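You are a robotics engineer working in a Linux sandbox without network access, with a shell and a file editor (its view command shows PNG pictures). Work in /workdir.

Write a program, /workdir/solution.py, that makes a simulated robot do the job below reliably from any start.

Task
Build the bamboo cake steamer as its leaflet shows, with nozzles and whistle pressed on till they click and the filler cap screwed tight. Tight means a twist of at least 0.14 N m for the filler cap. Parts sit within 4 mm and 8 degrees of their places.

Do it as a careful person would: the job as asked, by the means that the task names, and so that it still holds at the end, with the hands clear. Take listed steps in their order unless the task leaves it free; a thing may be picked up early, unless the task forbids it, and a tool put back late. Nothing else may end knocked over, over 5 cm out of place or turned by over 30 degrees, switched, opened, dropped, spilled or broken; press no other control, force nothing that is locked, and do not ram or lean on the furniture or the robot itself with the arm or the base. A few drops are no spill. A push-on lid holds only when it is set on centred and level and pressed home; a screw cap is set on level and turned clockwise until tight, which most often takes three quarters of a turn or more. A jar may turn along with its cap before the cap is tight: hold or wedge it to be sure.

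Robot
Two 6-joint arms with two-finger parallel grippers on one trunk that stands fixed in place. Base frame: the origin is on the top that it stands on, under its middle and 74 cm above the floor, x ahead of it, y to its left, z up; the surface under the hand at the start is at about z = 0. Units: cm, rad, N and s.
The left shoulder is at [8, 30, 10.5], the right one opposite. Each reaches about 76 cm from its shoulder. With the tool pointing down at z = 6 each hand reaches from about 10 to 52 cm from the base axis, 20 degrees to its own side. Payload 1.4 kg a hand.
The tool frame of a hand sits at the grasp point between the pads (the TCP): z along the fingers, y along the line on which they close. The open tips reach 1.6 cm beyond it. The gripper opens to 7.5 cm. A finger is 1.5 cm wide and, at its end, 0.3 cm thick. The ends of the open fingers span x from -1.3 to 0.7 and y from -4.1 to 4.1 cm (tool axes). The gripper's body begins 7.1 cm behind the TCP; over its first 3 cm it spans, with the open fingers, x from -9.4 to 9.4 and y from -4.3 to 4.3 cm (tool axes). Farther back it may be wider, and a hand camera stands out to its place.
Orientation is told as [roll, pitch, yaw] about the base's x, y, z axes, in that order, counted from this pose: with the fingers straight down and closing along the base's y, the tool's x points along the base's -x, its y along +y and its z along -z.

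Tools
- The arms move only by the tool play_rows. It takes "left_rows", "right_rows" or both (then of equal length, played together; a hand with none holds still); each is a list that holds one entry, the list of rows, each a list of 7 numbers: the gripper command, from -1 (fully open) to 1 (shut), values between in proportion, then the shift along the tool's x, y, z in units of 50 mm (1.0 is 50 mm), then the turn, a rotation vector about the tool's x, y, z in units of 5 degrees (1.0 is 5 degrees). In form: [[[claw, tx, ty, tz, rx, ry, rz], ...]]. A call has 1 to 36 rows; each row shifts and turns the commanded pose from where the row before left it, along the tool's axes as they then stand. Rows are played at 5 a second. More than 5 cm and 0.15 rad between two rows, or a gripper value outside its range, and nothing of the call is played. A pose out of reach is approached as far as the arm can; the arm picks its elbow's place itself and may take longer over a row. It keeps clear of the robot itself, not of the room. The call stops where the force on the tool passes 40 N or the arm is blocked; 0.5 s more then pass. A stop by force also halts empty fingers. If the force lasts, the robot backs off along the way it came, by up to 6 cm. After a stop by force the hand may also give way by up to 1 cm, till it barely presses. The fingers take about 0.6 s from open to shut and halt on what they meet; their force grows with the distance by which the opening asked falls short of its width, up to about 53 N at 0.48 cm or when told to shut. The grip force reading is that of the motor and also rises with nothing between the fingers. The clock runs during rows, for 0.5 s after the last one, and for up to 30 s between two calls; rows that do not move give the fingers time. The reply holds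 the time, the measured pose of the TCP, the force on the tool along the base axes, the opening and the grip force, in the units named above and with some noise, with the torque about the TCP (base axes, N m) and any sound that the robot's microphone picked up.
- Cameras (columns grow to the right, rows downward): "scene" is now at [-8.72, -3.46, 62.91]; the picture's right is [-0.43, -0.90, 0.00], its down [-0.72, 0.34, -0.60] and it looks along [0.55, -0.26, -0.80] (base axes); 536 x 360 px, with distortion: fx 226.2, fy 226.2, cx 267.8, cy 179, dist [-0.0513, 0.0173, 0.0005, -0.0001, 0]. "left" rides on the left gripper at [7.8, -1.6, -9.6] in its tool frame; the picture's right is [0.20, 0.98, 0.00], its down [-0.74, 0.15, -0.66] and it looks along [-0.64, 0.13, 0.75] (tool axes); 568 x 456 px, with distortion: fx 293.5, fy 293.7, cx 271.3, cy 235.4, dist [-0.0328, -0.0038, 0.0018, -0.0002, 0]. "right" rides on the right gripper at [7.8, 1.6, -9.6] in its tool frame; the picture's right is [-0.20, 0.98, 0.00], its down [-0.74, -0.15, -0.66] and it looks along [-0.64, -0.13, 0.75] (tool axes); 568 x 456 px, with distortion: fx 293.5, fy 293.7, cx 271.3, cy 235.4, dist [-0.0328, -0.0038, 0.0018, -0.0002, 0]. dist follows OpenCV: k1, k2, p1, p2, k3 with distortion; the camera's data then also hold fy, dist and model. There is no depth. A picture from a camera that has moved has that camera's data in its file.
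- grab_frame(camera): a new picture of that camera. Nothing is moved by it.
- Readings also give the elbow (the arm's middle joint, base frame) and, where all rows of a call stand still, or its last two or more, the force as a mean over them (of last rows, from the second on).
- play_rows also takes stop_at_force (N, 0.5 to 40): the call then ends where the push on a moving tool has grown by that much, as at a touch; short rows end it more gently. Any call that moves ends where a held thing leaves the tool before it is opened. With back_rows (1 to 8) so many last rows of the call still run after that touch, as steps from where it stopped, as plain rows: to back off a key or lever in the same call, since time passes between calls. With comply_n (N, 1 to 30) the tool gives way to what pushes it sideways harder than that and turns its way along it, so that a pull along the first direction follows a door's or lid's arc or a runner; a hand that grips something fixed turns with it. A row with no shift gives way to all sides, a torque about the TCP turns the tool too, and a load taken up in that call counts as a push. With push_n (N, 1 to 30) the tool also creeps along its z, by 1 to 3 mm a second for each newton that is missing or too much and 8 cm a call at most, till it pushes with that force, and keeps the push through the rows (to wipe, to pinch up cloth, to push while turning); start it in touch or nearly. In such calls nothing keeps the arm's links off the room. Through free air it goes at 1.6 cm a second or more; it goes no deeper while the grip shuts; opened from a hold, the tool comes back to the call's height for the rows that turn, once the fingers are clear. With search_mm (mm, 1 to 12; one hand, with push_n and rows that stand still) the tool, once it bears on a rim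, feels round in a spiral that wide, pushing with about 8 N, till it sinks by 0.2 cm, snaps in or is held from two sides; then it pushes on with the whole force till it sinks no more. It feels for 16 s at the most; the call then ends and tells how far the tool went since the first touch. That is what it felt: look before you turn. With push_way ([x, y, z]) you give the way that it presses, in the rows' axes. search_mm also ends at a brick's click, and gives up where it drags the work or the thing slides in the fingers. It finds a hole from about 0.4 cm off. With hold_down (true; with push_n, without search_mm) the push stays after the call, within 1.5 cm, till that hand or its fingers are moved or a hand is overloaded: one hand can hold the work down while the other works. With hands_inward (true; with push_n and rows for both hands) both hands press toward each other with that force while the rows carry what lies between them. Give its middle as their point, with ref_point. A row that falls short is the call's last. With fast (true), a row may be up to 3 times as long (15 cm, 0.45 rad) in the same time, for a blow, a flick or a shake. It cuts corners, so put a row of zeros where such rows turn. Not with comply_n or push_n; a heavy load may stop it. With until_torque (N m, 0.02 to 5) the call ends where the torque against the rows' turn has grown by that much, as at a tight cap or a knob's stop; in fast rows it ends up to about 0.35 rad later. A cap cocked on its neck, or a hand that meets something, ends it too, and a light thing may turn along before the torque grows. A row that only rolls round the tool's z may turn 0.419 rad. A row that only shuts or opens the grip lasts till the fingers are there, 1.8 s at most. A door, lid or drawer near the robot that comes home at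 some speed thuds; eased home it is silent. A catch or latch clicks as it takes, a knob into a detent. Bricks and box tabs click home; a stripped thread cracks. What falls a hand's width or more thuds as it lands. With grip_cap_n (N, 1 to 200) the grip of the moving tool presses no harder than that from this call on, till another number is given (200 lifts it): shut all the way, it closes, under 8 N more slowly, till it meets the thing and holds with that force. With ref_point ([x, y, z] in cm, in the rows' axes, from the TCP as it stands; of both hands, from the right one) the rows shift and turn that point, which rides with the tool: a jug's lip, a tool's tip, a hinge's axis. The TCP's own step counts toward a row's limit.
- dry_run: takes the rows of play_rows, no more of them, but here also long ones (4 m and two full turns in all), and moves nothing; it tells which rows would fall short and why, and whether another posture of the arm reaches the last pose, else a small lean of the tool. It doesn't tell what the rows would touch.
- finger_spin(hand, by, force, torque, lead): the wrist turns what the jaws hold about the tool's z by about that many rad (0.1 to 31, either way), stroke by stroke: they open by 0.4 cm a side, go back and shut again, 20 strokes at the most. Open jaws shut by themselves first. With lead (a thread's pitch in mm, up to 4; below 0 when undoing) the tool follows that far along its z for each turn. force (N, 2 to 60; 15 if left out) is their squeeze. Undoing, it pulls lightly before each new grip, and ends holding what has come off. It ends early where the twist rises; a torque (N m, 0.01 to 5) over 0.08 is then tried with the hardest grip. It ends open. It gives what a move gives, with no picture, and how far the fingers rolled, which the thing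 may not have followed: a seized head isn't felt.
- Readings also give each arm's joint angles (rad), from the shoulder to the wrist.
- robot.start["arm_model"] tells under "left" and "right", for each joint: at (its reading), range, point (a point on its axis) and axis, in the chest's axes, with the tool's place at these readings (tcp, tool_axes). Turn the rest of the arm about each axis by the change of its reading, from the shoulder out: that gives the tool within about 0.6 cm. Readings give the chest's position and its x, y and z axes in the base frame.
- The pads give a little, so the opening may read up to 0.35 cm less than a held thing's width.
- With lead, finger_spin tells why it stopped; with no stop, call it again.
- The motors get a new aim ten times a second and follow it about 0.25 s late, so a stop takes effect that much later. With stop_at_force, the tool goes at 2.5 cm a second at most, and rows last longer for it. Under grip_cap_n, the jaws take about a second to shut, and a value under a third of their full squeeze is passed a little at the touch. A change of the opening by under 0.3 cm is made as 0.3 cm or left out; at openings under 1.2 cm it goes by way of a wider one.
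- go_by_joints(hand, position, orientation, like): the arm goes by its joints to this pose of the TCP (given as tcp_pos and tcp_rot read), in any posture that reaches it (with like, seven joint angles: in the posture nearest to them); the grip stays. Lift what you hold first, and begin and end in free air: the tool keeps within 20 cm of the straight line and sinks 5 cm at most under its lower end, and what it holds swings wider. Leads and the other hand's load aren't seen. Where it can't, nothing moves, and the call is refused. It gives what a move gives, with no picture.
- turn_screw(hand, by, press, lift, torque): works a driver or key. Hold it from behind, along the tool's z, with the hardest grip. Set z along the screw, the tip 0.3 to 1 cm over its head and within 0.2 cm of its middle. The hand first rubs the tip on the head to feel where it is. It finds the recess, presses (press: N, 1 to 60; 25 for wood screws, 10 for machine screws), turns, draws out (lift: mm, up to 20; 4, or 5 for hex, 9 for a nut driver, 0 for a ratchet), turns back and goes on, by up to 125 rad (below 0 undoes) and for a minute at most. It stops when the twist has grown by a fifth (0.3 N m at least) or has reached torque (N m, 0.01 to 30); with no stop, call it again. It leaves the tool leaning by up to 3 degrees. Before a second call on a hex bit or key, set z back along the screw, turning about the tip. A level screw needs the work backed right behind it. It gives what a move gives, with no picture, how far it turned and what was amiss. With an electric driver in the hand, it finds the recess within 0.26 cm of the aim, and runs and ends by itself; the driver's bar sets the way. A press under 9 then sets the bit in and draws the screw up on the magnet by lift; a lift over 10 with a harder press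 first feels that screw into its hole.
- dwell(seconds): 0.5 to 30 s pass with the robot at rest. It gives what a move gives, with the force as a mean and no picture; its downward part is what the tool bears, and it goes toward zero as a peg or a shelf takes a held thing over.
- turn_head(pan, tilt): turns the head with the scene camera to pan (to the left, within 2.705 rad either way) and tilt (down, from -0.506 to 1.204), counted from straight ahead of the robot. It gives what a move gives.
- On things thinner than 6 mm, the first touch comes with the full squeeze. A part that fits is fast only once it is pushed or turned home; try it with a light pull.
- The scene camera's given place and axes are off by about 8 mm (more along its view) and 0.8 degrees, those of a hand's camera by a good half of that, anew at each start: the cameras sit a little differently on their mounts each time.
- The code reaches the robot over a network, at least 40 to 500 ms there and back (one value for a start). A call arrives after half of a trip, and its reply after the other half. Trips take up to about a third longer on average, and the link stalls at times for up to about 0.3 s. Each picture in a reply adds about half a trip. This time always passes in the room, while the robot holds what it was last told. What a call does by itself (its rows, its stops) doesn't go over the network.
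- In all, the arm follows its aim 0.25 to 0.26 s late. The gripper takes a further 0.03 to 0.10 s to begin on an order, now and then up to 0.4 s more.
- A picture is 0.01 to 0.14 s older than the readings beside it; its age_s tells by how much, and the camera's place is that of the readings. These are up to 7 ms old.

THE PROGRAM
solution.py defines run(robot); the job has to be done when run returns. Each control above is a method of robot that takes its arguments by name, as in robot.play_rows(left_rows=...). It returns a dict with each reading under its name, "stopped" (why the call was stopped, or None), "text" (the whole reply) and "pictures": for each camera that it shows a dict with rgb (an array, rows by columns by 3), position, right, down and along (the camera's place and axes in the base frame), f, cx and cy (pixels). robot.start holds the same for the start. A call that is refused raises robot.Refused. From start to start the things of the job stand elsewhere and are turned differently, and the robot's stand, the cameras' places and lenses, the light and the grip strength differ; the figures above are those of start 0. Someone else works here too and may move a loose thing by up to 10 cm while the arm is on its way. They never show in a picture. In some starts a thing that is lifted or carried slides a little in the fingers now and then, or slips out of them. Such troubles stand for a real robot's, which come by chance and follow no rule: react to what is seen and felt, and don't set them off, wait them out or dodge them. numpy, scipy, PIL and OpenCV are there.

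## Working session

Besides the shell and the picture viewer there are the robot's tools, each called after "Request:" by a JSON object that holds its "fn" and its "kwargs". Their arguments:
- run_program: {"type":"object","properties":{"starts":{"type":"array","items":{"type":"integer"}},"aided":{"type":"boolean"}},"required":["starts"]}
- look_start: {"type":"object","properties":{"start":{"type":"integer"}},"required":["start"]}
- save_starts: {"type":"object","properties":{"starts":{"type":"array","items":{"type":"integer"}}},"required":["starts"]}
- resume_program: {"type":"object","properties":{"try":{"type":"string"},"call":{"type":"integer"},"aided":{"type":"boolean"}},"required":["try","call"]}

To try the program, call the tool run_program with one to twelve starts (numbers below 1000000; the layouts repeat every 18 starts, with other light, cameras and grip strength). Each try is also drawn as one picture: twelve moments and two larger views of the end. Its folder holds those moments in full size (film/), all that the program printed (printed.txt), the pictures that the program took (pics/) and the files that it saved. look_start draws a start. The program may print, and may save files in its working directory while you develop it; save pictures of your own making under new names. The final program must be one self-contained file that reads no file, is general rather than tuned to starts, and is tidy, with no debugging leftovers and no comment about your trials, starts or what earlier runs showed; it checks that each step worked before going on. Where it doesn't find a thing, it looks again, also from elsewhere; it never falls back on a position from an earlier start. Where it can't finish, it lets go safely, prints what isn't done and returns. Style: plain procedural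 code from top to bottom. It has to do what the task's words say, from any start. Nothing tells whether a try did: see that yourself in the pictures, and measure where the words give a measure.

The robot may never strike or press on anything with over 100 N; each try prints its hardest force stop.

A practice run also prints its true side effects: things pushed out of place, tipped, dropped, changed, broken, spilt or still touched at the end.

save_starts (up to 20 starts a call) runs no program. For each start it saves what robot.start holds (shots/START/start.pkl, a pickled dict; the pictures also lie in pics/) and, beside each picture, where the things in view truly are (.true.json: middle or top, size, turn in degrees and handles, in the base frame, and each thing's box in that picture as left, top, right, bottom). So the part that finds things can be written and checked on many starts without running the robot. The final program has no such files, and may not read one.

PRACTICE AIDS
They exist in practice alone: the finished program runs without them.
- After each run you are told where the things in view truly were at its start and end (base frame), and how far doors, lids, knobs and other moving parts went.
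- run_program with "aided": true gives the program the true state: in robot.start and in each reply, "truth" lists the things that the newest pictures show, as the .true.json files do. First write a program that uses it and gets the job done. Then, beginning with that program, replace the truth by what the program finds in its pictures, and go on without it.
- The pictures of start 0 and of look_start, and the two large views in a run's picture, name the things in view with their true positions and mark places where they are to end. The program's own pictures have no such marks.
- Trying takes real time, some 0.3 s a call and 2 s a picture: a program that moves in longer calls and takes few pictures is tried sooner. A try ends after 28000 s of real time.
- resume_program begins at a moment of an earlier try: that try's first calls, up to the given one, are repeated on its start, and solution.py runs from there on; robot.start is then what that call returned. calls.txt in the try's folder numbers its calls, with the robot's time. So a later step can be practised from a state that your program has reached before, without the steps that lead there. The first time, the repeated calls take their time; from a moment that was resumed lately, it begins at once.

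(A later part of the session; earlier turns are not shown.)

```bash
cd /workdir && cat src/d_*.py src/e_*.py
```

```text
# ---------------------------------------------------------------- fitting shapes to pictures

# Colours as log(red / green) and log(blue / green), and by how much each of the two may be off.
GLARE = 9
TINTS = {
    "bench": (-0.2, -0.1, 0.08, 0.08), "cream": (0.03, -0.12, 0.07, 0.07), "blue": (-0.46, 0.46, 0.3, 0.27),
    "finger": (-0.06, -0.03, 0.06, 0.06), "glare": (GLARE, GLARE, 1, 1),
    "boiler": (-0.02, 0.035, 0.1, 0.08), "deck": (0.48, -0.47, 0.17, 0.2), "cap": (1.05, -0.13, 0.4, 0.2),
    "whistle": (-0.01, -0.01, 0.09, 0.07), "nozzle": (0.24, -1.0, 0.2, 0.45), "rod": (0.28, -0.35, 0.11, 0.13),
    "cup": (-0.02, 0.035, 0.1, 0.07), "tube": (0.12, -0.46, 0.11, 0.18), "stopper": (-0.6, -0.63, 0.3, 0.28),
}


def tints(image):
    """Each pixel's colour; none where the light is too strong for the camera."""
    light = np.log(image + 4)
    return np.where(image.max(-1, keepdims=True) > 253, np.float32(GLARE), light[..., ::2] - light[..., 1:2])


def true_tints(image, cast):
    """Each pixel's colour, freed of the camera's cast, and of what is left of it by the green of the bench."""
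    tint = tints(image) - np.float32(cast)
    for _ in range(2):
        cast = (tint[::4, ::4] - np.float32(TINTS["bench"][:2])).reshape(-1, 2)
        green = length(cast) < 0.1
        if green.mean() > 0.04:
            tint -= np.median(cast[green], 0)
    return tint


def learn_cast(job, view, points, name):
    """Learns a camera's colour cast from points of which the most have the named colour."""
    found = tints(sample(cv2.GaussianBlur(view.image, (0, 0), 2), project(view, points)[None])[0])
    found = found[in_picture(view, project(view, points))] - TINTS[name][:2]
    found = np.vstack([found[length(found) < 1], (0, 0)])
    alike = length(found[:, None] - found) < 0.05
    job.casts[view.name] = found[alike[alike.sum(1).argmax()]].mean(0)


def stain(view, *names):
    """A picture that is 1 where the view has one of the named colours."""
    return np.any([length((view.tint - TINTS[name][:2]) / TINTS[name][2:]) < 1 for name in names], 0).astype(np.float32)


def make_view(job, name, picture):
    """A picture with its lens, and the direction of the edge at each pixel (as a doubled angle)."""
    if name in HANDS:
        arm = job.arms[name]
        take_reading(job, arm, camera_reading(picture) @ inverse(arm.mount))
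    else:
        job.head.pose = camera_reading(picture)
    image = cv2.GaussianBlur(np.asarray(picture["rgb"], np.float32), (0, 0), 0.6)
    even = cv2.GaussianBlur(20 * np.sqrt(image + 8), (0, 0), 1.1 if name in HANDS else 0.5)
    across, down = cv2.Sobel(even, -1, 1, 0) / 8, cv2.Sobel(even, -1, 0, 1) / 8
    xx, yy, xy = np.sum(across**2, 2), np.sum(down**2, 2), np.sum(across * down, 2)
    lens = np.array([[picture["f"], 0, picture["cx"]], [0, picture.get("fy", picture["f"]), picture["cy"]], [0, 0, 1]])
    return Record(name=name, camera=job.cameras[name], head=job.head.pose, image=image, lens=lens,
                  distortion=np.array(picture.get("dist", np.zeros(5)), float), tint=true_tints(image, job.casts[name]),
                  grain=np.dstack([xx - yy, 2 * xy]) / (xx + yy + 8)[..., None])


def project(view, points):
    camera = where(view.camera)
    local = (points - camera[:3, 3]) @ camera[:3, :3]
    x, y = np.moveaxis(np.clip(local[..., :2] / np.maximum(local[..., 2:], 0.01), -2, 2), -1, 0)
    k1, k2, p1, p2, k3 = view.distortion
    square = np.minimum(x * x + y * y, 2.5)
    scale = 1 + square * (k1 + square * (k2 + square * k3))
    bent = np.stack([x * scale + 2 * p1 * x * y + p2 * (square + 2 * x * x),
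                     y * scale + 2 * p2 * x * y + p1 * (square + 2 * y * y)], -1)
    return bent * np.diag(view.lens)[:2] + view.lens[:2, 2]


def on_level(view, pixels, height):
    """The points at this height that the pixels show."""
    camera = where(view.camera)
    flat = cv2.undistortPoints(pixels[:, None].astype(float), view.lens, view.distortion)[:, 0]
    rays = np.c_[flat, np.ones(len(flat))] @ camera[:3, :3].T
    return camera[:3, 3] + rays * (height - camera[2, 3]) / np.minimum(rays[:, 2:], -1e-3)


def in_picture(view, pixels):
    return np.all((pixels > 3) & (pixels < np.array(view.image.shape[1::-1]) - 4), axis=-1)


def sample(image, pixels):
    """An image's values at a table (rows by columns by 2) of pixels."""
    return np.concatenate([cv2.remap(image, chunk.astype(np.float32), None, cv2.INTER_LINEAR)
                           for chunk in np.array_split(pixels, len(pixels) // 8000 + 1)])


def edge_pixels(view, pose, edges):
    """The pixels of a shape's edges and the edges' normals there."""
    pixels = project(view, apply(pose, edges[:, :3]))
    along = unit(project(view, apply(pose, edges[:, :3] + 0.02 * edges[:, 3:])) - pixels)
    return pixels, along[..., ::-1] * (-1, 1)


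def agreement(grain, pixels, normals):
    """From -1 to 1: how well the picture's edges at these pixels run as the normals ask."""
    found = sample(grain, pixels)
    x, y = normals[..., 0], normals[..., 1]
    return found[..., 0] * (x * x - y * y) + found[..., 1] * 2 * x * y


def nearest_edges(view, pixels, normals, reach):
    """How far along each normal the nearest clear edge lies, and a weight for it."""
    steps = np.arange(-reach - 1, reach + 1.01, 0.5)
    line = pixels[:, None] + normals[:, None] * steps[:, None]
    colours = sum(sample(view.image, line + side * normals[:, None, ::-1] * (1, -1)) for side in (-1, 0, 1)) / 3
    change, steps = length(colours[:, 2:] - colours[:, :-2]), steps[2:-2]
    before, here, after = change[:, :-2], change[:, 1:-1], change[:, 2:]
    merit = np.where((here >= before) & (here > after), np.minimum(here, 14) * np.exp(-(steps / reach) ** 2), 0)
    best = np.arange(len(pixels)), merit.argmax(1)
    peak = 0.25 * (before - after)[best] / np.minimum((before - 2 * here + after)[best], -1e-6)
    offsets = steps[best[1]] + np.clip(peak, -0.25, 0.25)
    weights = np.clip(agreement(view.grain, (pixels + normals * offsets[:, None])[None], normals)[0], 0, 1) ** 2
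    return offsets, weights * (merit[best] > 0)


def pixel_flow(view, pose, edges):
    """How each edge point's pixel moves with a small step of the pose (points by 2 by 6)."""
    pixels = project(view, apply(pose, edges[:, :3]))
    moved = [project(view, apply(nudged(pose, 1e-4 * step), edges[:, :3])) for step in np.eye(6)]
    return (np.stack(moved, -1) - pixels[..., None]) / 1e-4


def coarse_fit(view, pose, edges, covariance):
    """The step, of all that the covariance allows, with which the edges match the picture best."""
    edges = edges[::len(edges) // 120 + 1]
    pixels, normals = edge_pixels(view, pose, edges)
    root = np.linalg.cholesky(covariance)
    flow = pixel_flow(view, pose, edges) @ root
    squares, ways = np.linalg.eigh(np.einsum("nij,nik->jk", flow, flow) / len(edges))
    sizes, pitch = np.sqrt(np.maximum(squares, 1e-9)), 1.5
    while np.prod(2 * (3.3 * sizes // pitch) + 1) > 15000:
        pitch *= 1.1
    lines = [np.arange(-(3.3 * size // pitch), 3.3 * size // pitch + 1) * pitch / size for size in sizes]
    trials = np.stack(np.meshgrid(*lines), -1).reshape(-1, 6) @ ways.T
    trials = trials[length(trials) < 3.8]
    grain = view.grain if pitch < 2.5 else cv2.GaussianBlur(view.grain, (0, 0), pitch / 2)
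    moved = pixels + (trials @ flow.reshape(-1, 6).T).reshape(len(trials), -1, 2)
    merit = agreement(grain, moved, normals).mean(1) * (1 - 0.015 * np.sum(trials**2, 1))
    return root @ trials[merit.argmax()], pitch


def fine_fit(view, pose, edges, covariance, step, reach):
    """Refines a step by the nearest edges. Gives the step, and what the picture alone says of it."""
    for reach in (reach, 0.7 * reach, 2.5, 2, 2):
        trial = nudged(pose, step)
        pixels, normals = edge_pixels(view, trial, edges)
        offsets, weights = nearest_edges(view, pixels, normals, max(reach, 2))
        slope = np.einsum("ni,nij->nj", normals, pixel_flow(view, trial, edges))
        wanted = offsets + slope @ step
        for _ in range(3):
            trust = weights / (1 + ((wanted - slope @ step) / (0.4 * reach)) ** 2)
            knowledge, pull = slope.T @ (slope * trust[:, None]), slope.T @ (wanted * trust)
            step = np.linalg.solve(knowledge + np.linalg.inv(covariance), pull)
    noise = np.linalg.inv(knowledge + np.diag([0.01] * 3 + [1.0] * 3))
    return step, noise @ pull, noise


def arm_rods(arm, pose):
    """Rough rods round an arm whose tool is at this pose, as (start, end, radius)."""
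    points = apply(arm.foot.pose, arm_chain(true_joints(arm, pose)[0])[1])
    hand = apply(pose, np.array([[-4.4, 0, -7], [0, 0, 0], [8, 0, -10]]))
    return [(points[0], points[1], 5.5), (points[1], points[2], 5), (points[2], points[3], 6.5),
            (points[3], hand[0], 6.5), (hand[0], hand[1], 2 + arm.opening / 2), (points[4], hand[2], 2.5)]


def behind_arms(job, points, eye):
    hit = np.zeros(points.shape[:-1], bool)
    rays, slack = unit(eye - points), 0 if job.oriented else 1
    for arm in job.arms.values():
        for start, end, radius in arm_rods(arm, where(arm.tool)):
            for ball in np.linspace(start, end, int(length(end - start) / 3) + 2):
                along = np.sum((ball - points) * rays, -1)
                hit |= (along > 0) & (np.sum((ball - points) ** 2, -1) - along**2 < (radius + slack) ** 2)
    return hit


def unhidden(job, view, points, but=None):
    """Which points are in the picture with no part of the job or of the robot before them."""
    eye = where(view.camera)[:3, 3]
    clear = in_picture(view, project(view, points))
    screens = [(SHAPES[part.kind], where(part)) for part in known_parts(job, but)]
    if view.name in HANDS:
        arm = job.arms[view.name]
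        screens.append((fingers_shape(arm.opening), where(arm.tool)))
    else:
        clear &= ~behind_arms(job, points, eye)
    for form, pose in screens:
        if clear.any():
            clear[clear] = ~hidden_by(form, pose, points[clear], eye)
    return clear


def facing_edges(view, form, pose):
    eye = apply(inverse(pose), where(view.camera)[:3, 3])[0]
    edges = outline(form, eye)
    return edges[~hidden_by(form, np.eye(4), edges[:, :3], eye)]


def visible_edges(job, view, part, pose):
    """The edges that a part at this pose shows in the view, and their share of its outline."""
    edges = facing_edges(view, SHAPES[part.kind], pose)
    clear = unhidden(job, view, apply(pose, edges[:, :3]), but=part)
    return edges[clear], clear.mean()


def seen_from(job, view, body):
    """A body's pose, and how that pose as seen by the view's camera follows the filter's state."""
    (pose, slope), (camera, camera_slope) = locate(job, body), locate(job, view.camera)
    return pose, slope - lever(pose[:3, 3] - camera[:3, 3]) @ camera_slope


def model_noise(view, pose, middle, size):
    """The error that is left in a fit however many edge points it has."""
    way = apply(pose, middle)[0] - where(view.camera)[:3, 3]
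    pixel = length(way) / view.lens[0, 0]
    blur = 0.012 + 0.25 * pixel
    noise = np.diag([blur**2] * 3 + [(1.5 * blur / size) ** 2] * 3)
    noise[:3, :3] += np.outer(way, way) * (0.7 * blur / size) ** 2
    to_origin = lever(-pose[:3, :3] @ middle)
    return to_origin @ noise @ to_origin.T


def match(view, pose, edges):
    pixels, normals = edge_pixels(view, pose, edges)
    return agreement(view.grain, pixels[None], normals).mean()


def measure(job, view, part, allowed=None, bold=False):
    """Fits a part near where it is thought to be. None where too little of it can be seen or,
    unless bold, where it might be mistaken for its neighbour."""
    form = SHAPES[part.kind]
    pose, slope = seen_from(job, view, part)
    edges, share = visible_edges(job, view, part, pose)
    if len(edges) < 35 or share < (0.1 if part is job.deck else 0.3):
        return None
    expected = slope @ job.covariance @ slope.T
    if allowed is None:
        if np.sqrt(np.trace(expected[:2, :2])) > max(form.radius / 2, 1.5) and not bold:
            return None
        allowed = expected + np.diag(doubt(0.1, 0.1, 1.5 / form.radius, 1.5 / form.radius) ** 2)
    step, pitch = coarse_fit(view, pose, edges, allowed)
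    edges, share = visible_edges(job, view, part, nudged(pose, step))
    if len(edges) < 30:
        return None
    step, offset, noise = fine_fit(view, pose, edges, allowed, step, 2 * pitch)
    noise = noise + model_noise(view, pose, UP * form.height / 2, min(form.radius, 7))
    return Record(slope=slope, offset=offset, noise=noise, share=share, pose=nudged(pose, step),
                  score=match(view, nudged(pose, step), edges),
                  surprise=offset @ np.linalg.solve(expected + noise, offset))


def measure_fingers(job, view):
    """Finds how a hand's camera sits on its mount from the fingers in its picture."""
    arm = job.arms[view.name]
    pose, slope = seen_from(job, view, arm.tool)
    edges = fingers_shape(arm.opening).edges
    allowed = slope @ job.covariance @ slope.T + np.diag(doubt(0.05, 0.05, 0.3, 0.3) ** 2)
    step, pitch = coarse_fit(view, pose, edges, allowed)
    step, offset, noise = fine_fit(view, pose, edges, allowed, step, 2 * pitch)
    found = match(view, nudged(pose, step), edges) > 0.7
    if found:
        correct(job, slope, offset, noise + np.diag(doubt(0.05, 0.05, 0.8, 0.8) ** 2))
    return found


# ---------------------------------------------------------------- finding the parts

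FLOOR_CORNER = np.array([-15, -100])
FLOOR_CELLS = np.stack(np.meshgrid(np.arange(-15.0, 70), np.arange(-100.0, 100), [0.0], indexing="ij"), -1)[:, :, 0]
TRAY_CELLS = np.ones((33, 31))
LARGE = ("boiler", "deck")
GOOD_MATCH = {"boiler": 0.65, "deck": 0.48, "cap": 0.5, "whistle": 0.34, "nozzle": 0.4, "rod": 0.4, "cup": 0.47,
              "tube": 0.56, "stopper": 0.45}

# Where a part shows its colour: how far from its axis, and at which two heights.
PATCHES = {"boiler": (4.5, 8, 8), "deck": (4.5, 1, 1), "cap": (0.9, 1, 2), "whistle": (0.3, 1, 4.4),
           "nozzle": (0.35, 0.8, 2.2), "rod": (0.5, 7.3, 7.8), "cup": (1, 2.6, 3), "tube": (0.8, 3.2, 4.2),
           "stopper": (0.9, 1.4, 2)}


def patch_points(kind):
    width, low, high = PATCHES[kind]
    return np.array(list(itertools.product((-width, 0, width), (-width, 0, width), (low, high))), float)


def tray_area(merit):
    """The cells of a tray, laid where it gathers the most merit on a map."""
    sums = cv2.GaussianBlur(cv2.filter2D(merit, -1, TRAY_CELLS, borderType=cv2.BORDER_CONSTANT), (0, 0), 1)
    return cv2.dilate((sums == sums.max()).astype(np.uint8), TRAY_CELLS) > 0


def first_to_last(marks):
    return np.maximum.accumulate(marks) & np.maximum.accumulate(marks[::-1])[::-1]


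def map_floor(job):
    """Maps the bare bench, the trays and the bench's right end from the head camera's pictures."""
    seen = {names: np.zeros(FLOOR_CELLS.shape[:2], np.uint8) for names in ("bench", "cream", "glare", "blue deck")}
    for view in job.overviews:
        job.head.pose = view.head
        for names, cells in seen.items():
            cells |= sample(stain(view, *names.split()), project(view, FLOOR_CELLS)) > 0.5
    bare, cream, glare, blue = [cv2.morphologyEx(cells, cv2.MORPH_OPEN, np.ones((3, 3))) > 0 for cells in seen.values()]
    bench = np.outer(first_to_last((bare.sum(1) > 15) | (FLOOR_CELLS[:, 0, 0] == 0)), first_to_last(bare.sum(0) > 15))
    cream, blue = tray_area(bench * (cream + 0.3 * glare) - bare), tray_area(1.0 * bench * blue - bare)
    inner = cv2.erode(bench.astype(np.uint8), np.ones((7, 5))) > 0
    job.floor = Record(bench=inner | cream | blue, trays=cream | blue, bare=bare & ~cream & ~blue,
                       tray_of={"deck": blue, "stopper": cream},
                       right=np.min(FLOOR_CELLS[bench][:, 1], initial=-40),
                       back=np.max(FLOOR_CELLS[cream][:, 0], initial=44) + 5)


def on_map(cells, points):
    index = np.clip((points[..., :2] - FLOOR_CORNER).round(), 0, np.array(cells.shape) - 1).astype(int)
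    return cells[index[..., 0], index[..., 1]]


def circle(radius, count=12, height=0.0):
    angle = np.linspace(0, 2 * np.pi, count, endpoint=False)
    return np.c_[radius * np.cos(angle), radius * np.sin(angle), 0 * angle + height]


def standing_things(job, but=()):
    """The shapes and poses of what stands on the bench; a lost part counts where it was last."""
    parts = [part for part in job.parts if not any(part is other for other in but)]
    return ROBOT_FEET + [(SHAPES[part.kind], where(part)) for part in parts]


def room_at(job, spots, but=()):
    return np.min([gap_to(*thing, spots + UP) for thing in standing_things(job, but)], 0)


def likely_spots(job, view, part):
    """Free places on the bench or a tray at which the view has a part's colour."""
    kind, eye = part.kind, where(view.camera)[:3, 3]
    colour, floor, patch = stain(view, kind), stain(view, "bench", "cream", "blue", "glare"), patch_points(kind)
    stride = (2 if view.name in HANDS else 1) * (4 if kind in LARGE else 1)
    pixels = np.vstack([np.argwhere(colour[::stride, ::stride])[:, ::-1] * stride, (0, 0)])
    spots = on_level(view, pixels, PATCHES[kind][2] + TRAY_FLOOR / 2)
    spots = spots[np.unique(spots[:, :2] // (1.2 if kind in LARGE else 0.15), return_index=True, axis=0)[1]]
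    spots[:, 2] = TRAY_FLOOR * on_map(job.floor.trays, spots)
    ring = circle(SHAPES[kind].radius + 1.5)
    tests = [lambda: length(spots - eye) < (45 if view.name in HANDS else 130),
             lambda: abs(spots[:, 0] - 30) < 22 if kind in LARGE else on_map(job.floor.bench, spots),
             lambda: sample(colour, project(view, spots[:, None] + patch)).mean(1) > 0.6,
             lambda: (sample(floor, project(view, spots[:, None] + ring)).mean(1) > 0.25)
             | hidden_by(SHAPES["boiler"], where(job.boiler), spots + UP, eye),
             lambda: room_at(job, spots, [other for other in job.parts if not known(other)]) > 0.8,
             lambda: unhidden(job, view, spots + UP * PATCHES[kind][2])]
    if view.name == "scene" and kind not in LARGE:
        for place in job.vacated[kind]:
            spots = spots[length(spots - place) > 2]
    for test in tests:
        if len(spots):
            spots = spots[test()]
    return spots


def likely_poses(job, view, part):
    """Poses at which the view has the colour and the outline of a part, the best first."""
    form, spots = SHAPES[part.kind], likely_spots(job, view, part)
    grain = cv2.GaussianBlur(view.grain, (0, 0), 2) if part.kind in LARGE else view.grain
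    tiles = spots[:, :2] // (2 * form.radius + 1) @ (1, 1000)
    found = []
    for tile in np.unique(tiles):
        group = spots[tiles == tile]
        for yaw in np.arange(0, {"boiler": 180, "deck": 360}.get(part.kind, 1), 7.5) * DEG:
            middle = upright(group.mean(0), yaw)
            edges = facing_edges(view, form, middle) if part.kind in LARGE else visible_edges(job, view, part, middle)[0]
            if len(edges) > 20:
                scores = agreement(grain, *edge_pixels(view, upright(group, yaw), edges[::len(edges) // 90 + 1])).mean(1)
                found.append((scores.max(), upright(group[scores.argmax()], yaw)))
    return [pose for score, pose in sorted(found, key=lambda entry: -entry[0])[:6] if score > 0.12]


def search(job, view, part):
    """Looks all over a view for a part whose place is not known."""
    form, fits = SHAPES[part.kind], []
    spread = doubt(0.8, 0.1, 0.1, 4) if part.kind in LARGE else doubt(0.2, 0.03, 0.1, 0.1)
    for pose in likely_poses(job, view, part):
        put(job, part, None, pose, doubt(4, 0.03, 0.1, 10))
        fit = measure(job, view, part, np.diag(spread**2))
        if fit and fit.share > 0.3:
            fits.append((fit.score - 0.3 * max(0.6 - fit.share, 0), fit, pose))
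    score, fit, pose = max(fits, key=lambda entry: entry[0], default=(0, None, None))
    part.lost = score < GOOD_MATCH[part.kind] + 0.08 * (view.name in HANDS)
    part.score = score  # DEV
    part.seen = not part.lost
    if part.seen:
        put(job, part, None, pose, doubt(4, 0.03, 0.1, 10))
        correct(job, fit.slope, fit.offset, fit.noise)
    return part.seen


def steamer_shape(job):
    """The deck together with the small parts that ride on it."""
    pieces = [turned(piece.profile, apply(inverse(where(job.deck)) @ where(part), piece.at)[0])
              for part in job.parts if rides_on(part, job.deck) for piece in SHAPES[part.kind].pieces]
    return shape(pieces, SHAPES["deck"].blocks, rectangle(*DECK_SIZE), spacing=0.15)


def search_steamer(job, view):
    """Looks for the steamer, as far as it is built, round the place where it stood."""
    form, pose = steamer_shape(job), where(job.deck)
    for pitch, blur in ((0.7, 2), (0.1, 0.3)):
        grain = cv2.GaussianBlur(view.grain, (0, 0), blur)
        edges = facing_edges(view, form, pose)
        edges = edges[::len(edges) // 200 + 1]
        spots = pose[:3, 3] + pitch * np.array(list(itertools.product(range(-18, 19), range(-18, 19), [0])))
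        poses = upright(spots, yaw_of(pose) + 5 * DEG * pitch * np.arange(-8, 9)[:, None])
        scores = np.array([agreement(grain, *edge_pixels(view, row, edges)).mean(1) for row in poses])
        pose = poses[np.unravel_index(scores.argmax(), scores.shape)]
    job.deck.score = scores.max()  # DEV
    if scores.max() > 0.45:
        put(job, job.deck, None, pose, doubt(0.6, 0.03, 0.1, 2))
        job.deck.seen = follow(job, view, job.deck)


def search_all(job, view):
    if job.deck.seat and job.deck.lost:
        if view.name == "scene":
            search_steamer(job, view)
        return
    for kind in ("deck", "boiler", "tube", "stopper", "cap", "nozzle", "rod", "cup", "whistle"):
        for part in job.parts:
            if part.kind == kind and part.lost and not search(job, view, part):
                break


def follow(job, view, part):
    """Brings a part's pose up to date from a view. True if it is there, None if the view cannot tell."""
    fit = measure(job, view, part)
    if fit is None:
        return None
    enough = GOOD_MATCH[part.kind] - 0.03
    if view.name in HANDS and (fit.score < enough or fit.surprise > 30):
        before = job.covariance.copy()
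        add_doubt(job, part, drift(part))
        again = measure(job, view, part)
        if again and again.score > max(enough, fit.score - 0.02) and again.share > 0.45:
            fit = again
        else:
            job.covariance = before
    if fit.score > enough and fit.surprise < 45:
        correct(job, fit.slope, fit.offset, fit.noise)
        part.misses = 0
        return True
    return False if fit.share > 0.6 and fit.score < enough else None


def drift(part):
    """How far a part may have slid or been nudged since it was last seen."""
    size = max(SHAPES[part.kind].radius, 3)
    if part.parent is None:
        return doubt(0.6, 0.03, 0.3, 3)
    return doubt(0.3, 0.5, 20 / size, 3)


def recognise(job, view, parts):
    """Takes in a view from an arm whose errors are not known yet. Each part is tried as the first to be fitted;
    the one is kept after which the most of the others are where they should be."""
    parts = [part for part in parts if visible_edges(job, view, part, where(part))[1] > 0.4]
    start = snapshot(job)
    trials = [(0, start)]
    for first in parts[:8]:
        go_back_to(job, start)
        fit = measure(job, view, first, bold=True)
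        if fit and fit.score > GOOD_MATCH[first.kind] and fit.surprise < 18:
            correct(job, fit.slope, fit.offset, fit.noise)
            state = snapshot(job)
            others = sorted(parts, key=lambda part: length((where(part) - where(first))[:3, 3]))[1:7]
            found = [follow(job, view, part) for part in others]
            trials.append((found.count(True) - found.count(False) + (first is job.deck) - fit.surprise / 20, state))
    go_back_to(job, max(trials, key=lambda trial: trial[0])[1])
    job.trials = [round(trial[0], 1) for trial in trials]  # DEV
    return max(trial[0] for trial in trials) > 0


def look(job, name, wanted=None):
    """Takes a picture, follows the parts in it and searches it for the lost ones.
    The wanted part counts as lost unless the picture shows it or something that rides on it."""
    view = make_view(job, name, job.robot.grab_frame(camera=name)["pictures"][name])
    eye = where(view.camera)[:3, 3]
    for part in job.parts:
        part.seen, part.distance = None, length(where(part)[:3, 3] - eye)
    near = sorted([part for part in known_parts(job) if part.distance < 42 or name == "scene"],
                  key=lambda part: part.distance / SHAPES[part.kind].radius)
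    if name in HANDS and not job.oriented and not recognise(job, view, near):
        near = []
    for part in near:
        if known(part):
            part.seen = follow(job, view, part)
            if part.seen is False:
                part.misses += 2 if part.kind in LARGE and name == "scene" else part.distance < 25
            if part.misses > 1 and part.parent is None:
                lose(job, part)
    if wanted and not any(part.seen for part in job.parts if rides_on(part, wanted)):
        lose(job, wanted)
    if name == "scene":
        job.overviews = job.overviews[:3] + [view]
        map_floor(job)
    search_all(job, view)
    return view
```

```bash
cd /workdir && cat src/f_*.py
```

```text
# ---------------------------------------------------------------- moving the arms

FULL_OPENING = 7.5
TOO_HARD = 60
WRIST_MOTOR = 6.3
SHELF_HEIGHT = 48
ROW_UNITS = np.repeat([5, 5 * DEG], 3)


class Setback(Exception):
    """A step did not work out and has to be tried anew."""


def other_arm(job, arm):
    return job.arms["left" if arm.hand == "right" else "right"]


def note(job, reply):
    for arm in job.arms.values():
        take_reading(job, arm, tool_reading(reply, arm.hand))
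        arm.opening = reply[arm.hand + "_opening"]
        arm.force = np.array(reply.get(arm.hand + "_mean force", reply[arm.hand + "_force"]))
    job.clicked |= "snap" in str(reply.get("heard"))
    return reply


def play(job, arm, commands, **options):
    """Takes an arm through commanded poses, one a row, and gives the last reply."""
    rows = []
    for pose in commands:
        step = step_between(np.eye(4), inverse(arm.command) @ pose)
        count = int(max(length(step[:3]) / 4.9, length(step[3:]) / 0.148)) + 1
        rows += [[float(arm.claw), *map(float, step / count / ROW_UNITS)]] * count
        arm.command = pose
    for first in range(0, len(rows), 36):
        reply = note(job, job.robot.play_rows(**{arm.hand + "_rows": [rows[first:first + 36]]}, **options))
        if cut_short(reply) or "push_n" in options:
            arm.command = arm.reading
            break
    return reply


def cut_short(reply):
    return reply["stopped"] or "out of reach" in reply["text"]


def set_opening(job, arm, opening, **options):
    arm.claw = 1 - 2 * min(opening, FULL_OPENING) / FULL_OPENING
    return play(job, arm, [arm.command] * 3, **options)


def glide(job, arm, poses, **options):
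    """Takes the tool through true poses, one a row, allowing for how far it now trails its command."""
    steps = [step_between(arm.reading, reading_for(arm, pose)) for pose in poses]
    return play(job, arm, [nudged(arm.command, step) for step in steps], **options)


def shift(job, arm, goal, pace=1.2, rest=1, **options):
    """Moves the tool straight to a true pose."""
    start = where(arm.tool)
    step = step_between(start, goal)
    count = int(max(length(step[:3]) / pace, length(step[3:]) / 0.08)) + 1
    return glide(job, arm, [nudged(start, step * min(i / count, 1)) for i in range(1, count + rest + 1)], **options)


def strain(arm, poses):
    """0 for poses that the arm reaches with ease, over TOO_HARD for those that it does not reach."""
    joints, reach = true_joints(arm, poses)
    joints = joints - arm.wrist.errors[:6]
    room = np.minimum(joints - JOINT_LOW, JOINT_HIGH - joints).min(-1)
    return TOO_HARD * (np.clip((0.15 - room) / 0.12, 0, 9) ** 4 + np.clip((3 - reach) / 2.4, 0, 9) ** 4)


def hand_balls(arm, opening):
    """Balls (x, y, z, radius) that cover the fingers, the gripper and its camera."""
    finger = np.array([(0.2, 0.1, 1.1, 0.45), (-0.6, 0.1, 0.6, 0.45), (0.2, 0.2, -0.6, 0.55), (-2, 0.1, -1, 0.55),
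                       (0, 0.7, -2.8, 0.8), (-3.8, 0.2, -3, 0.7), (-0.3, 1.3, -5.2, 1.3), (-5.5, 0.6, -5.5, 1.2)])
    body = [(x, y, -8, 1.8) for x in (-0.3, -4, -7.8) for y in (-3, 0, 3)]
    body += [(-4.4, 0, -12, 4), (-4.4, 0, -16.6, 4.5), (4, arm.mount[1, 3] / 2, -13, 1.5)]
    camera = np.r_[arm.mount[:3, 3] - arm.mount[:3, 2], 2.2]
    return np.vstack([(finger + (0, opening / 2, 0, 0)) * (1, side, 1, 1) for side in (-1, 1)] + [body, camera])


def load_balls(part):
    form = SHAPES[part.kind]
    if part.kind in LARGE:
        rim = form.edges[::5, :3]
        points, radius = np.vstack([rim, rim * (1, 1, 0), rim[::2] * (0.5, 0.5, 0)]), 0.2
    else:
        points, radius = np.outer(np.linspace(0.6 * form.radius, form.height - 1, 3), UP), form.radius
    return np.c_[apply(part.pose, points), np.full(len(points), radius)]


def gap_to_rod(points, start, end):
    along = np.clip(np.sum((points - start) * (end - start), -1) / np.sum((end - start) ** 2, -1), 0, 1)
    return length(points - start - along[..., None] * (end - start))


def crowding(job, arm, poses, balls, margin, but, other_tool):
    """For each tool pose, how much nearer than the margin the arm comes to the things, the walls, the shelf over
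    the bench, the other arm and itself."""
    _, links, directions = arm_chain(true_joints(arm, poses)[0])
    links[..., 4, :] += WRIST_MOTOR * directions[..., 4, :]
    links = apply(arm.foot.pose, links)
    points = np.concatenate([apply(poses, balls[:, :3]), links[..., 2:5, :]], -2)
    radii = np.r_[balls[:, 3], 5, 4.5, 3.8]
    x, y, z = np.moveaxis(points, -1, 0)
    gaps = [gap_to(form, pose, points) for form, pose in standing_things(job, but)]
    gaps += [z, y - job.floor.right - 1.5, job.floor.back + 0.3 * z - x]
    gaps += 3 * [np.maximum(job.floor.back - 6 - x, SHELF_HEIGHT - z)]
    gaps.append(np.min([gap_to_rod(points, start, end) - radius - 1.7
                        for start, end, radius in arm_rods(other_arm(job, arm), other_tool)], 0))
    gaps = [np.min(gap - radii, -1) for gap in gaps]
    own = gap_to_rod(points[..., :-3, :], links[..., 1:2, :], links[..., 2:3, :]) - 5.5
    gaps.append(np.min(own - radii[:-3], -1))
    return np.sum(np.clip(margin - np.array(gaps), 0, None) ** 2, 0)


def ways_up(arm, pose):
    """Joint angles for poses ever higher above this one, drawn in and tilted as far as the reach asks."""
    out = unit((pose[:3, 3] - arm.foot.pose[:3, 3]) * (1, 1, 0))
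    ease = np.arange(12.0)
    low, high = JOINT_LOW + arm.wrist.errors[:6] + 0.12, JOINT_HIGH + arm.wrist.errors[:6] - 0.12
    ways = [true_joints(arm, pose)[0]]
    for height, inward in ((3, 0), (6, 0), (10, 0), (14, 0), (19, 0), (0, 10), (15, 10)):
        poses = pose_of(pose[:3, 3] + height * UP - np.outer(inward + 0.7 * ease, out),
                        turn(np.outer(4 * DEG * ease, np.cross(out, UP))) @ pose[:3, :3])
        ways.append(np.clip(true_joints(arm, poses[np.argmin(strain(arm, poses) + 0.3 * ease)])[0], low, high))
    return ways


def route(job, arm, goal):
    """Joint angles, closely spaced, along a short way to the goal that keeps clear of everything."""
    start = where(arm.tool)
    hand = hand_balls(arm, arm.opening if arm.held else FULL_OPENING)
    balls = np.vstack([hand, load_balls(arm.held)]) if arm.held else hand
    ups, downs = ways_up(arm, start), ways_up(arm, goal)

    def cost(first, last, count):
        joints = np.linspace(first, last, count, axis=-2)
        poses = arm.foot.pose @ arm_chain(joints)[0]
        steps = np.diff(poses[..., :3, 3], axis=-2)
        way = length(steps).sum(-1) + 6 * length(last - first)
        near = crowding(job, arm, poses, balls, 3, [arm.held], where(other_arm(job, arm).tool)).mean(-1)
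        low = np.sum(np.clip(11 - poses[..., 1:, 2, 3], 0, None) * length(steps[..., :2]), -1)
        return way * (1 + 2 * near) + 0.25 * low

    ups, downs = np.array(ups), np.array(downs)
    costs = cost(ups[0], ups, 7)[:, None] + cost(ups[:, None], downs, 22) + cost(downs, downs[0], 7)
    up, down = np.unravel_index(costs.argmin(), costs.shape)
    corners = [ups[0], ups[up], downs[down], downs[0]]
    return np.vstack([np.linspace(first, last, 60) for first, last in zip(corners, corners[1:])])


def travel(job, arm, goal, opening=FULL_OPENING, pace=3.5):
    """Moves the tool through free air to a true pose."""
    arm.goal, joints = goal, route(job, arm, goal)
    poses = arm.foot.pose @ arm_chain(joints)[0]
    turns = length(turn_vector(poses[1:, :3, :3] @ np.swapaxes(poses[:-1, :3, :3], 1, 2)))
    effort = np.r_[0, np.cumsum(np.maximum(length(np.diff(poses[:, :3, 3], axis=0)), 30 * turns) / pace)]
    count = int(effort[-1]) + 3
    speeds = np.minimum(np.minimum(np.arange(count) + 1, count - np.arange(count)), 3)
    marks = np.cumsum(speeds) / speeds.sum() * effort[-1]
    joints = np.transpose([np.interp(marks, effort, angles) for angles in joints.T])
    commands = [reading_for(arm, pose) for pose in arm.foot.pose @ arm_chain(joints)[0]]
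    if length(arm.force) < 3 and length(step_between(arm.command, arm.reading) * (1, 1, 1, 20, 20, 20)) > 0.5:
        arm.command = arm.reading
    if not arm.held:
        arm.claw = 1 - 2 * opening / FULL_OPENING
    if cut_short(play(job, arm, commands + commands[-1:] * 2)):
        raise Setback("the arm was stopped on its way")
    if length(arm.command[:3, 3] - arm.reading[:3, 3]) > 1.2:
        raise Setback("the arm fell short of its goal")


def rest_pose(job, arm, swing=None):
    if swing is None:
        swing = 115 * DEG if arm.hand == "left" else -85 * DEG if job.floor.right < -76 else 0.0
    reach = 42 if swing > 90 * DEG else 34
    return pose_of(arm.foot.pose[:3, 3] + (reach * np.cos(swing), reach * np.sin(swing), 27), tool_axes(swing, 35 * DEG))


def park(job, arm, swing=None):
    """Takes a hand up and away from the work."""
    goal = rest_pose(job, arm, swing)
    if length(goal[:3, 3] - where(arm.tool)[:3, 3]) > 5:
        travel(job, arm, goal)


def call_on(job, arm):
    """Gives the bench to one arm."""
    job.busy = arm
    park(job, other_arm(job, arm))


YAWS = np.arange(-180, 180, 10) * DEG


def heading_to(arm, point):
    way = point - arm.foot.pose[:3, 3]
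    return np.arctan2(way[..., 1], way[..., 0])


def awkwardness(job, arm, poses, opening, but=(), margin=1.3, aside=0.0):
    """How badly tool poses suit the arm and the things about them. Best are those that are turned by aside from
    the arm and unlike any at which it met with a setback."""
    twist = wrapped(yaw_of(poses) - heading_to(arm, poses[..., :3, 3]) - aside)
    near = crowding(job, arm, poses, hand_balls(arm, opening), margin, but, rest_pose(job, other_arm(job, arm)))
    costs = strain(arm, poses) + twist**2 + 12 * near
    for pose in arm.setbacks:
        apart = (poses - pose)[..., :3, :] ** 2
        costs = costs + np.exp(-apart[..., 3].sum(-1) / 50) * (4 + 10 * np.exp(-apart[..., :3].sum((-1, -2)) / 0.6))
    return costs


def viewpoint(job, arm, point, aside=0.0):
    """How badly the best view of a point suits an arm, and the tool pose for it."""
    leans, rolls, nods, spans = [grid.ravel() for grid in np.meshgrid(
        np.arange(-5, 46, 10) * DEG, np.arange(-100, 101, 20) * DEG, np.array([15, 27, 40]) * DEG, [22, 27, 34])]
    axes = tool_axes(heading_to(arm, point) + 0 * leans, leans) @ turn(np.outer(-rolls, UP))
    sights = arm.mount[:3, 3] + spans[:, None] * np.c_[-np.sin(nods), 0 * nods, np.cos(nods)]
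    poses = pose_of(point - np.einsum("nij,nj->ni", axes, sights), axes)
    eyes = (poses @ arm.mount)[:, :3, 3]
    hidden = np.any([hidden_by(*thing, eyes, point) for thing in standing_things(job)], 0)
    costs = awkwardness(job, arm, poses, FULL_OPENING, (), 3.5, aside) + 15 * hidden + 0.3 * (spans - 22)
    costs += 3 * abs(nods - 27 * DEG) + 3 * abs(leans - 15 * DEG) + 2 * np.clip(11 - poses[:, 2, 3], 0, None) ** 2
    return costs.min(), poses[costs.argmin()]


def look_at(job, arms, point, aside=0.0, wanted=None):
    """Looks at a point with the hand that gets the best view of it. None if it is beyond all these arms."""
    arm = min(arms, key=lambda arm: viewpoint(job, arm, point, aside)[0] + 3 * (arm is not job.busy))
    cost, pose = viewpoint(job, arm, point, aside)
    if cost > 40:
        return None
    call_on(job, arm)
    travel(job, arm, pose)
    return look(job, arm.hand, wanted)
```

```bash
cd /workdir && cat src/g_*.py
```

```text
# ---------------------------------------------------------------- handling the parts

PAD = np.array([0.0, 0.0, 0.9])
TILTS = np.arange(10, 41, 5) * DEG


def leaflet_step(base, places, height, width, depth, push, yaws=(0.0,)):
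    """On which part and where on it a part goes, at which height it is held and how wide it is there,
    how deep it goes onto or into its seat, and how hard it is pushed to make it enter."""
    return Record(base=base, poses=[upright(place, yaw) for place in places for yaw in yaws],
                  height=height, width=width, depth=depth, push=push)


STEPS = {
    "deck": leaflet_step("boiler", [UP * DECK_SEAT], 3.1, 2.7, 0.8, 5, yaws=(0.0, np.pi)),
    "whistle": leaflet_step("deck", [WHISTLE_AT], 4.1, 2.06, 0.9, 5),
    "cap": leaflet_step("deck", [NECK_AT + UP * 0.65], 1.7, 3.84, 0.45, 6),
    "nozzle": leaflet_step("deck", STUBS_AT, 2.5, 1.58, 1.1, 18),
    "rod": leaflet_step("deck", [HOLDER_AT], 7.4, 2.66, 2.85, 5),
    "cup": leaflet_step("nozzle", [UP * 1.65], 2.3, 4.7, 1.55, 5),
    "tube": leaflet_step("cup", [UP * 1.9], 4.9, 3.88, 1.2, 3),
    "stopper": leaflet_step("tube", [UP * 5.38], 2.65, 1.48, 0.85, 3),
}
CLICKING = ("whistle", "nozzle")
PROBES = 0.19 * np.array([(0, 0), (-1, 0), (0, 1), (1, 0), (0, -1), (-2, 0), (-1, 1), (-1, -1), (1.6, 0.6)])


def open_for(kind):
    return min(STEPS[kind].width + 2.6, FULL_OPENING)


def before(grip):
    """Where the hand stops for a last look on its way to a grip."""
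    yaw = yaw_of(grip)
    return pose_of(np.stack([-2 * np.cos(yaw), -2 * np.sin(yaw), 3.8 + 0 * yaw], -1)) @ grip


def holds(kind, yaws=YAWS, tilts=TILTS):
    """The ways to hold a part, as tool poses in the part's frame, by tilt and yaw."""
    axes = tool_axes(*np.meshgrid(yaws, tilts))
    middle = np.r_[KNOB_AT[:2] if kind == "deck" else (0, 0), STEPS[kind].height]
    return pose_of(middle - axes @ PAD, axes)


def taking_costs(job, arm, part, hold):
    poses = where(part) @ hold
    costs = sum(awkwardness(job, arm, pose, open_for(part.kind), [part]) for pose in (poses, before(poses)))
    tilts = np.arccos(-poses[..., 2, 2])
    return costs / 2 + strain(arm, raised(poses, 3)) + ((tilts - 18 * DEG) / (12 * DEG)) ** 2


def setting_costs(job, arm, kind, poses):
    """How badly these tool poses suit for setting a part down."""
    step = STEPS[kind]
    return awkwardness(job, arm, poses, step.width + 1, [arm.held]) + strain(arm, raised(poses, step.depth + 1.8))


def grips(arm, part):
    return abs(arm.opening - STEPS[part.kind].width + 0.15) < 0.4


def check_hold(arm):
    if not grips(arm, arm.held):
        raise Setback(f"the {arm.held.kind} has slipped out of the fingers")


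def close_on(job, arm, part, grip):
    """Brings the open fingers round a part and shuts them."""
    shift(job, arm, grip)
    if length(where(arm.tool)[:3, 3] - grip[:3, 3]) > 0.15 and length(arm.force) < 6:
        shift(job, arm, grip)
    if length(where(arm.tool)[:3, 3] - grip[:3, 3]) < 0.45:
        set_opening(job, arm, 0)
    if not grips(arm, part):
        set_opening(job, arm, open_for(part.kind))
        shift(job, arm, before(grip))
        add_doubt(job, part, drift(part))
        raise Setback(f"the fingers did not get round the {part.kind}")


def take(job, arm, part, hold):
    """Picks a part up, after a look at it from close by."""
    call_on(job, arm)
    planned, cost = where(part), taking_costs(job, arm, part, hold)
    travel(job, arm, before(planned @ hold), open_for(part.kind))
    look(job, arm.hand, part)
    moved = length(where(part)[:3, 3] - planned[:3, 3])
    if part.lost or moved > 1.5 or taking_costs(job, arm, part, hold) > cost + 15:
        raise Setback(f"things have changed round the {part.kind}")
    if moved > 0.5:
        shift(job, arm, before(where(part) @ hold))
    close_on(job, arm, part, where(part) @ hold)
    part.origin = None if part.parent else Record(base=None, pose=where(part))
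    pose = inverse(where(arm.tool)) @ where(part)
    pose[1, 3] -= (pose @ hold)[1, 3]
    put(job, part, arm.tool, where(arm.tool) @ pose, doubt(0.1, 0.3, 1.5, 1.5))
    arm.held = part
    shift(job, arm, raised(where(arm.tool), 3.4))
    check_hold(arm)


def carrying(part, place, height=0.0):
    """The tool pose with which the held part is this high over a place."""
    return raised(place, height) @ inverse(part.pose)


def place_of(seat):
    return where(seat.base) @ seat.pose


def height_over(part, seat):
    return (where(part) - place_of(seat))[2, 3]


def aim_for(job, seat):
    """A seat's place made level and, where a stack has play, drawn toward the plumb line of its stub."""
    point = place_of(seat)[:3, 3]
    if seat.base and seat.base.kind in ("cup", "tube"):
        ways = (apply((where(job.deck) + place_of(job.deck.seat)) / 2, STUBS_AT) - point) * (1, 1, 0)
        point = point + unit(min(ways, key=length)) * min(length(ways).min(), 0.15)
    return upright(point, yaw_of(place_of(seat)))


def line_up(job, arm, seat, depth):
    """Brings the held part to just above its seat, by pictures of both. Gives its place, turned to suit the hand."""
    part = arm.held
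    if not known(seat.base):
        raise Setback("the steamer is not where it was")
    spins = upright((0, 0, 0), np.zeros(1) if part.kind in LARGE else YAWS)
    spin = spins[setting_costs(job, arm, part.kind, carrying(part, place_of(seat) @ spins)).argmin()]
    travel(job, arm, carrying(part, place_of(seat) @ spin, depth + 1.8), pace=2 if part.kind in LARGE else 3)
    for _ in range(5):
        check_hold(arm)
        add_doubt(job, part, doubt(0.02, 0.2, 0.5, 0.5))
        look(job, arm.hand, job.deck if rides_on(seat.base, job.deck) else None)
        if not known(seat.base):
            raise Setback("the steamer is not where it was")
        place = aim_for(job, seat) @ spin
        miss = step_between(where(part), raised(place, depth + 0.7))
        if length(miss[:3]) < 0.3 and length(miss[3:]) * SHAPES[part.kind].radius < 0.25:
            return place
        shift(job, arm, carrying(part, place, depth + (0.7 if length(miss[:2]) < 1 else 1.8)))
    raise Setback(f"the {part.kind} could not be lined up")


def lower(job, arm, place, depth):
    """Lowers the held part till it touches."""
    part = arm.held
    for height in (0.55, 0.45, 0.4):
        shift(job, arm, carrying(part, place, depth + height))
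        if length((where(part) - place)[:2, 3]) < 0.05:
            break
    shift(job, arm, carrying(part, place, -0.6), pace=0.25, rest=0, stop_at_force=4)
    check_hold(arm)


def downward(arm):
    return [float(value) for value in -where(arm.tool)[2, :3]]


def press(job, arm, force):
    """Presses straight down and eases off again."""
    play(job, arm, [arm.command] * 10, push_n=force, push_way=downward(arm))
    play(job, arm, [arm.command] * 7, push_n=1, push_way=downward(arm))
    check_hold(arm)


def feel_for_seat(job, arm, seat, place):
    """Lowers the held part at a place, and then a little beside it, till it sinks into its seat."""
    part, step = arm.held, STEPS[arm.held.kind]
    for probe in PROBES:
        lower(job, arm, pose_of(turn(UP * yaw_of(where(arm.tool)))[:, :2] @ probe) @ place, step.depth)
        if height_over(part, seat) > 0.3 or part is job.cap:
            press(job, arm, step.push)
        if height_over(part, seat) < min(0.68 * step.depth, 0.55) or job.clicked:
            return True
        shift(job, arm, raised(where(arm.tool), 0.7))
    return False


def seat_part(job, arm, seat):
    """Sets the held part on its seat and pushes it home. False if it stays too high or does not click."""
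    kind, job.clicked = arm.held.kind, False
    if not feel_for_seat(job, arm, seat, line_up(job, arm, seat, STEPS[kind].depth)):
        return False
    for force in (18, 25, 30):
        if kind in CLICKING and not job.clicked:
            press(job, arm, force)
    return job.clicked or kind not in CLICKING


def let_go(job, arm, seat):
    """Opens the fingers a little, draws back and looks at the part that was set down."""
    part = arm.held
    pose = upright(np.r_[(where(part) + place_of(seat))[:2, 3] / 2, place_of(seat)[2, 3]], yaw_of(where(part)))
    put(job, part, seat.base, pose, doubt(0.15, 0.1, 6 / max(SHAPES[part.kind].radius, 3), 1))
    arm.held = None
    set_opening(job, arm, STEPS[part.kind].width + 1)
    shift(job, arm, raised(where(arm.tool), 3))
    look(job, arm.hand)


def sits(part, seat):
    """Whether a part is, by the pictures, on its seat."""
    pose = inverse(place_of(seat)) @ where(part)
    lean = lean_of(pose)
    return length(pose[:2, 3]) < 0.4 and lean < 7 * DEG and pose[2, 3] + 0.6 * lean * SHAPES[part.kind].radius < 0.4


def set_down(job, arm, seat):
    """Sets the held part on a seat, or on the bench for a seat with no base, and lets go of it."""
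    part = arm.held
    if seat.base is None:
        lower(job, arm, line_up(job, arm, seat, 0), 0)
        return let_go(job, arm, seat)
    for _ in range(3):
        if seat_part(job, arm, seat):
            break
        shift(job, arm, raised(where(arm.tool), STEPS[part.kind].depth + 1.8 - height_over(part, seat)))
        add_doubt(job, part, drift(part))
    else:
        raise Setback(f"the {part.kind} does not go home")
    let_go(job, arm, seat)
    if part.kind in CLICKING:
        put(job, part, seat.base, place_of(seat), doubt(0.02, 0.02, 0.3, 0.3))
    elif part.seen is False:
        lose(job, part)
    if part.lost or not sits(part, seat):
        raise Setback(f"the {part.kind} does not sit right")
    part.seat = seat
    if part is job.deck:
        boiler, deck = where(job.boiler), where(part)
        put(job, part, None, upright(np.r_[deck[:2, 3], DECK_SEAT], yaw_of(deck)), doubt(0.3, 0.03, 0.1, 1))
        put(job, job.boiler, part, boiler, doubt(0.1, 0.03, 0.1, 0.5))


def widest_stroke(job, arm, place):
    """The longest clockwise row of tool poses in which the arm can hold a cap at this place."""
    poses = place @ holds("cap", heading_to(arm, place[:3, 3]) - yaw_of(place) - 0.125 * np.arange(-14, 15))
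    costs = awkwardness(job, arm, poses, STEPS["cap"].width + 1.4, [job.cap], margin=0.9)
    costs += strain(arm, before(poses)) / 3 + strain(arm, raised(poses, 3)) / 3
    rows = [poses[tilt, list(run)] for tilt in range(len(TILTS))
            for free, run in itertools.groupby(range(poses.shape[1]), lambda i: costs[tilt, i] < 10) if free]
    return max(rows, key=len, default=[])


def tighten(job):
    """Screws the cap down stroke by stroke, till it holds against a twist well over the one asked for."""
    neck = pose_of(NECK_AT + UP * 0.25)
    arm = max(job.arms.values(), key=lambda arm: len(widest_stroke(job, arm, where(job.deck) @ neck)) + 6 * (arm is job.busy))
    stroke = widest_stroke(job, arm, where(job.deck) @ neck)
    if len(stroke) < 6:
        raise Setback("no arm can turn the cap")
    stroke = inverse(where(job.deck)) @ stroke
    call_on(job, arm)
    travel(job, arm, before(where(job.deck) @ stroke[0]), STEPS["cap"].width + 1.4)
    planned = where(job.cap)
    look(job, arm.hand, job.deck)
    if job.deck.lost or length((where(job.cap) - planned)[:3, 3]) > 1:
        raise Setback("the steamer is not where it was")
    for _ in range(3 + 150 // (len(stroke) - 3)):
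        close_on(job, arm, job.cap, where(job.deck) @ stroke[0])
        push = dict(push_n=4, push_way=downward(arm))
        if glide(job, arm, where(job.deck) @ stroke[1:-2], until_torque=0.3, **push)["stopped"]:
            middle = where(job.deck) @ neck
            onward = middle @ upright((0, 0, 0), -0.07 * np.array([1, 2, 3, 3])) @ inverse(middle) @ where(arm.tool)
            job.tight = glide(job, arm, onward, **push)[arm.hand + "_moment"][2] > 0.32 and grips(arm, job.cap)
        set_opening(job, arm, STEPS["cap"].width + 1.4)
        add_doubt(job, job.cap, doubt(0, 0.2, 0, 0))
        if job.tight:
            job.cap.seat.pose = pose_of(NECK_AT)
            put(job, job.cap, job.deck, place_of(job.cap.seat), doubt(0.05, 0.3, 1, 1))
            break
        reached = np.argmin(abs(wrapped(yaw_of(where(job.deck) @ stroke) - yaw_of(where(arm.tool)))))
        glide(job, arm, raised(where(job.deck) @ stroke[reached::-1], 0.5))
    shift(job, arm, raised(where(arm.tool), 3))
    look(job, arm.hand)
    if not (job.tight and sits(job.cap, job.cap.seat)):
        job.tight, job.cap.seat = False, None
        raise Setback("the cap does not screw down")
```

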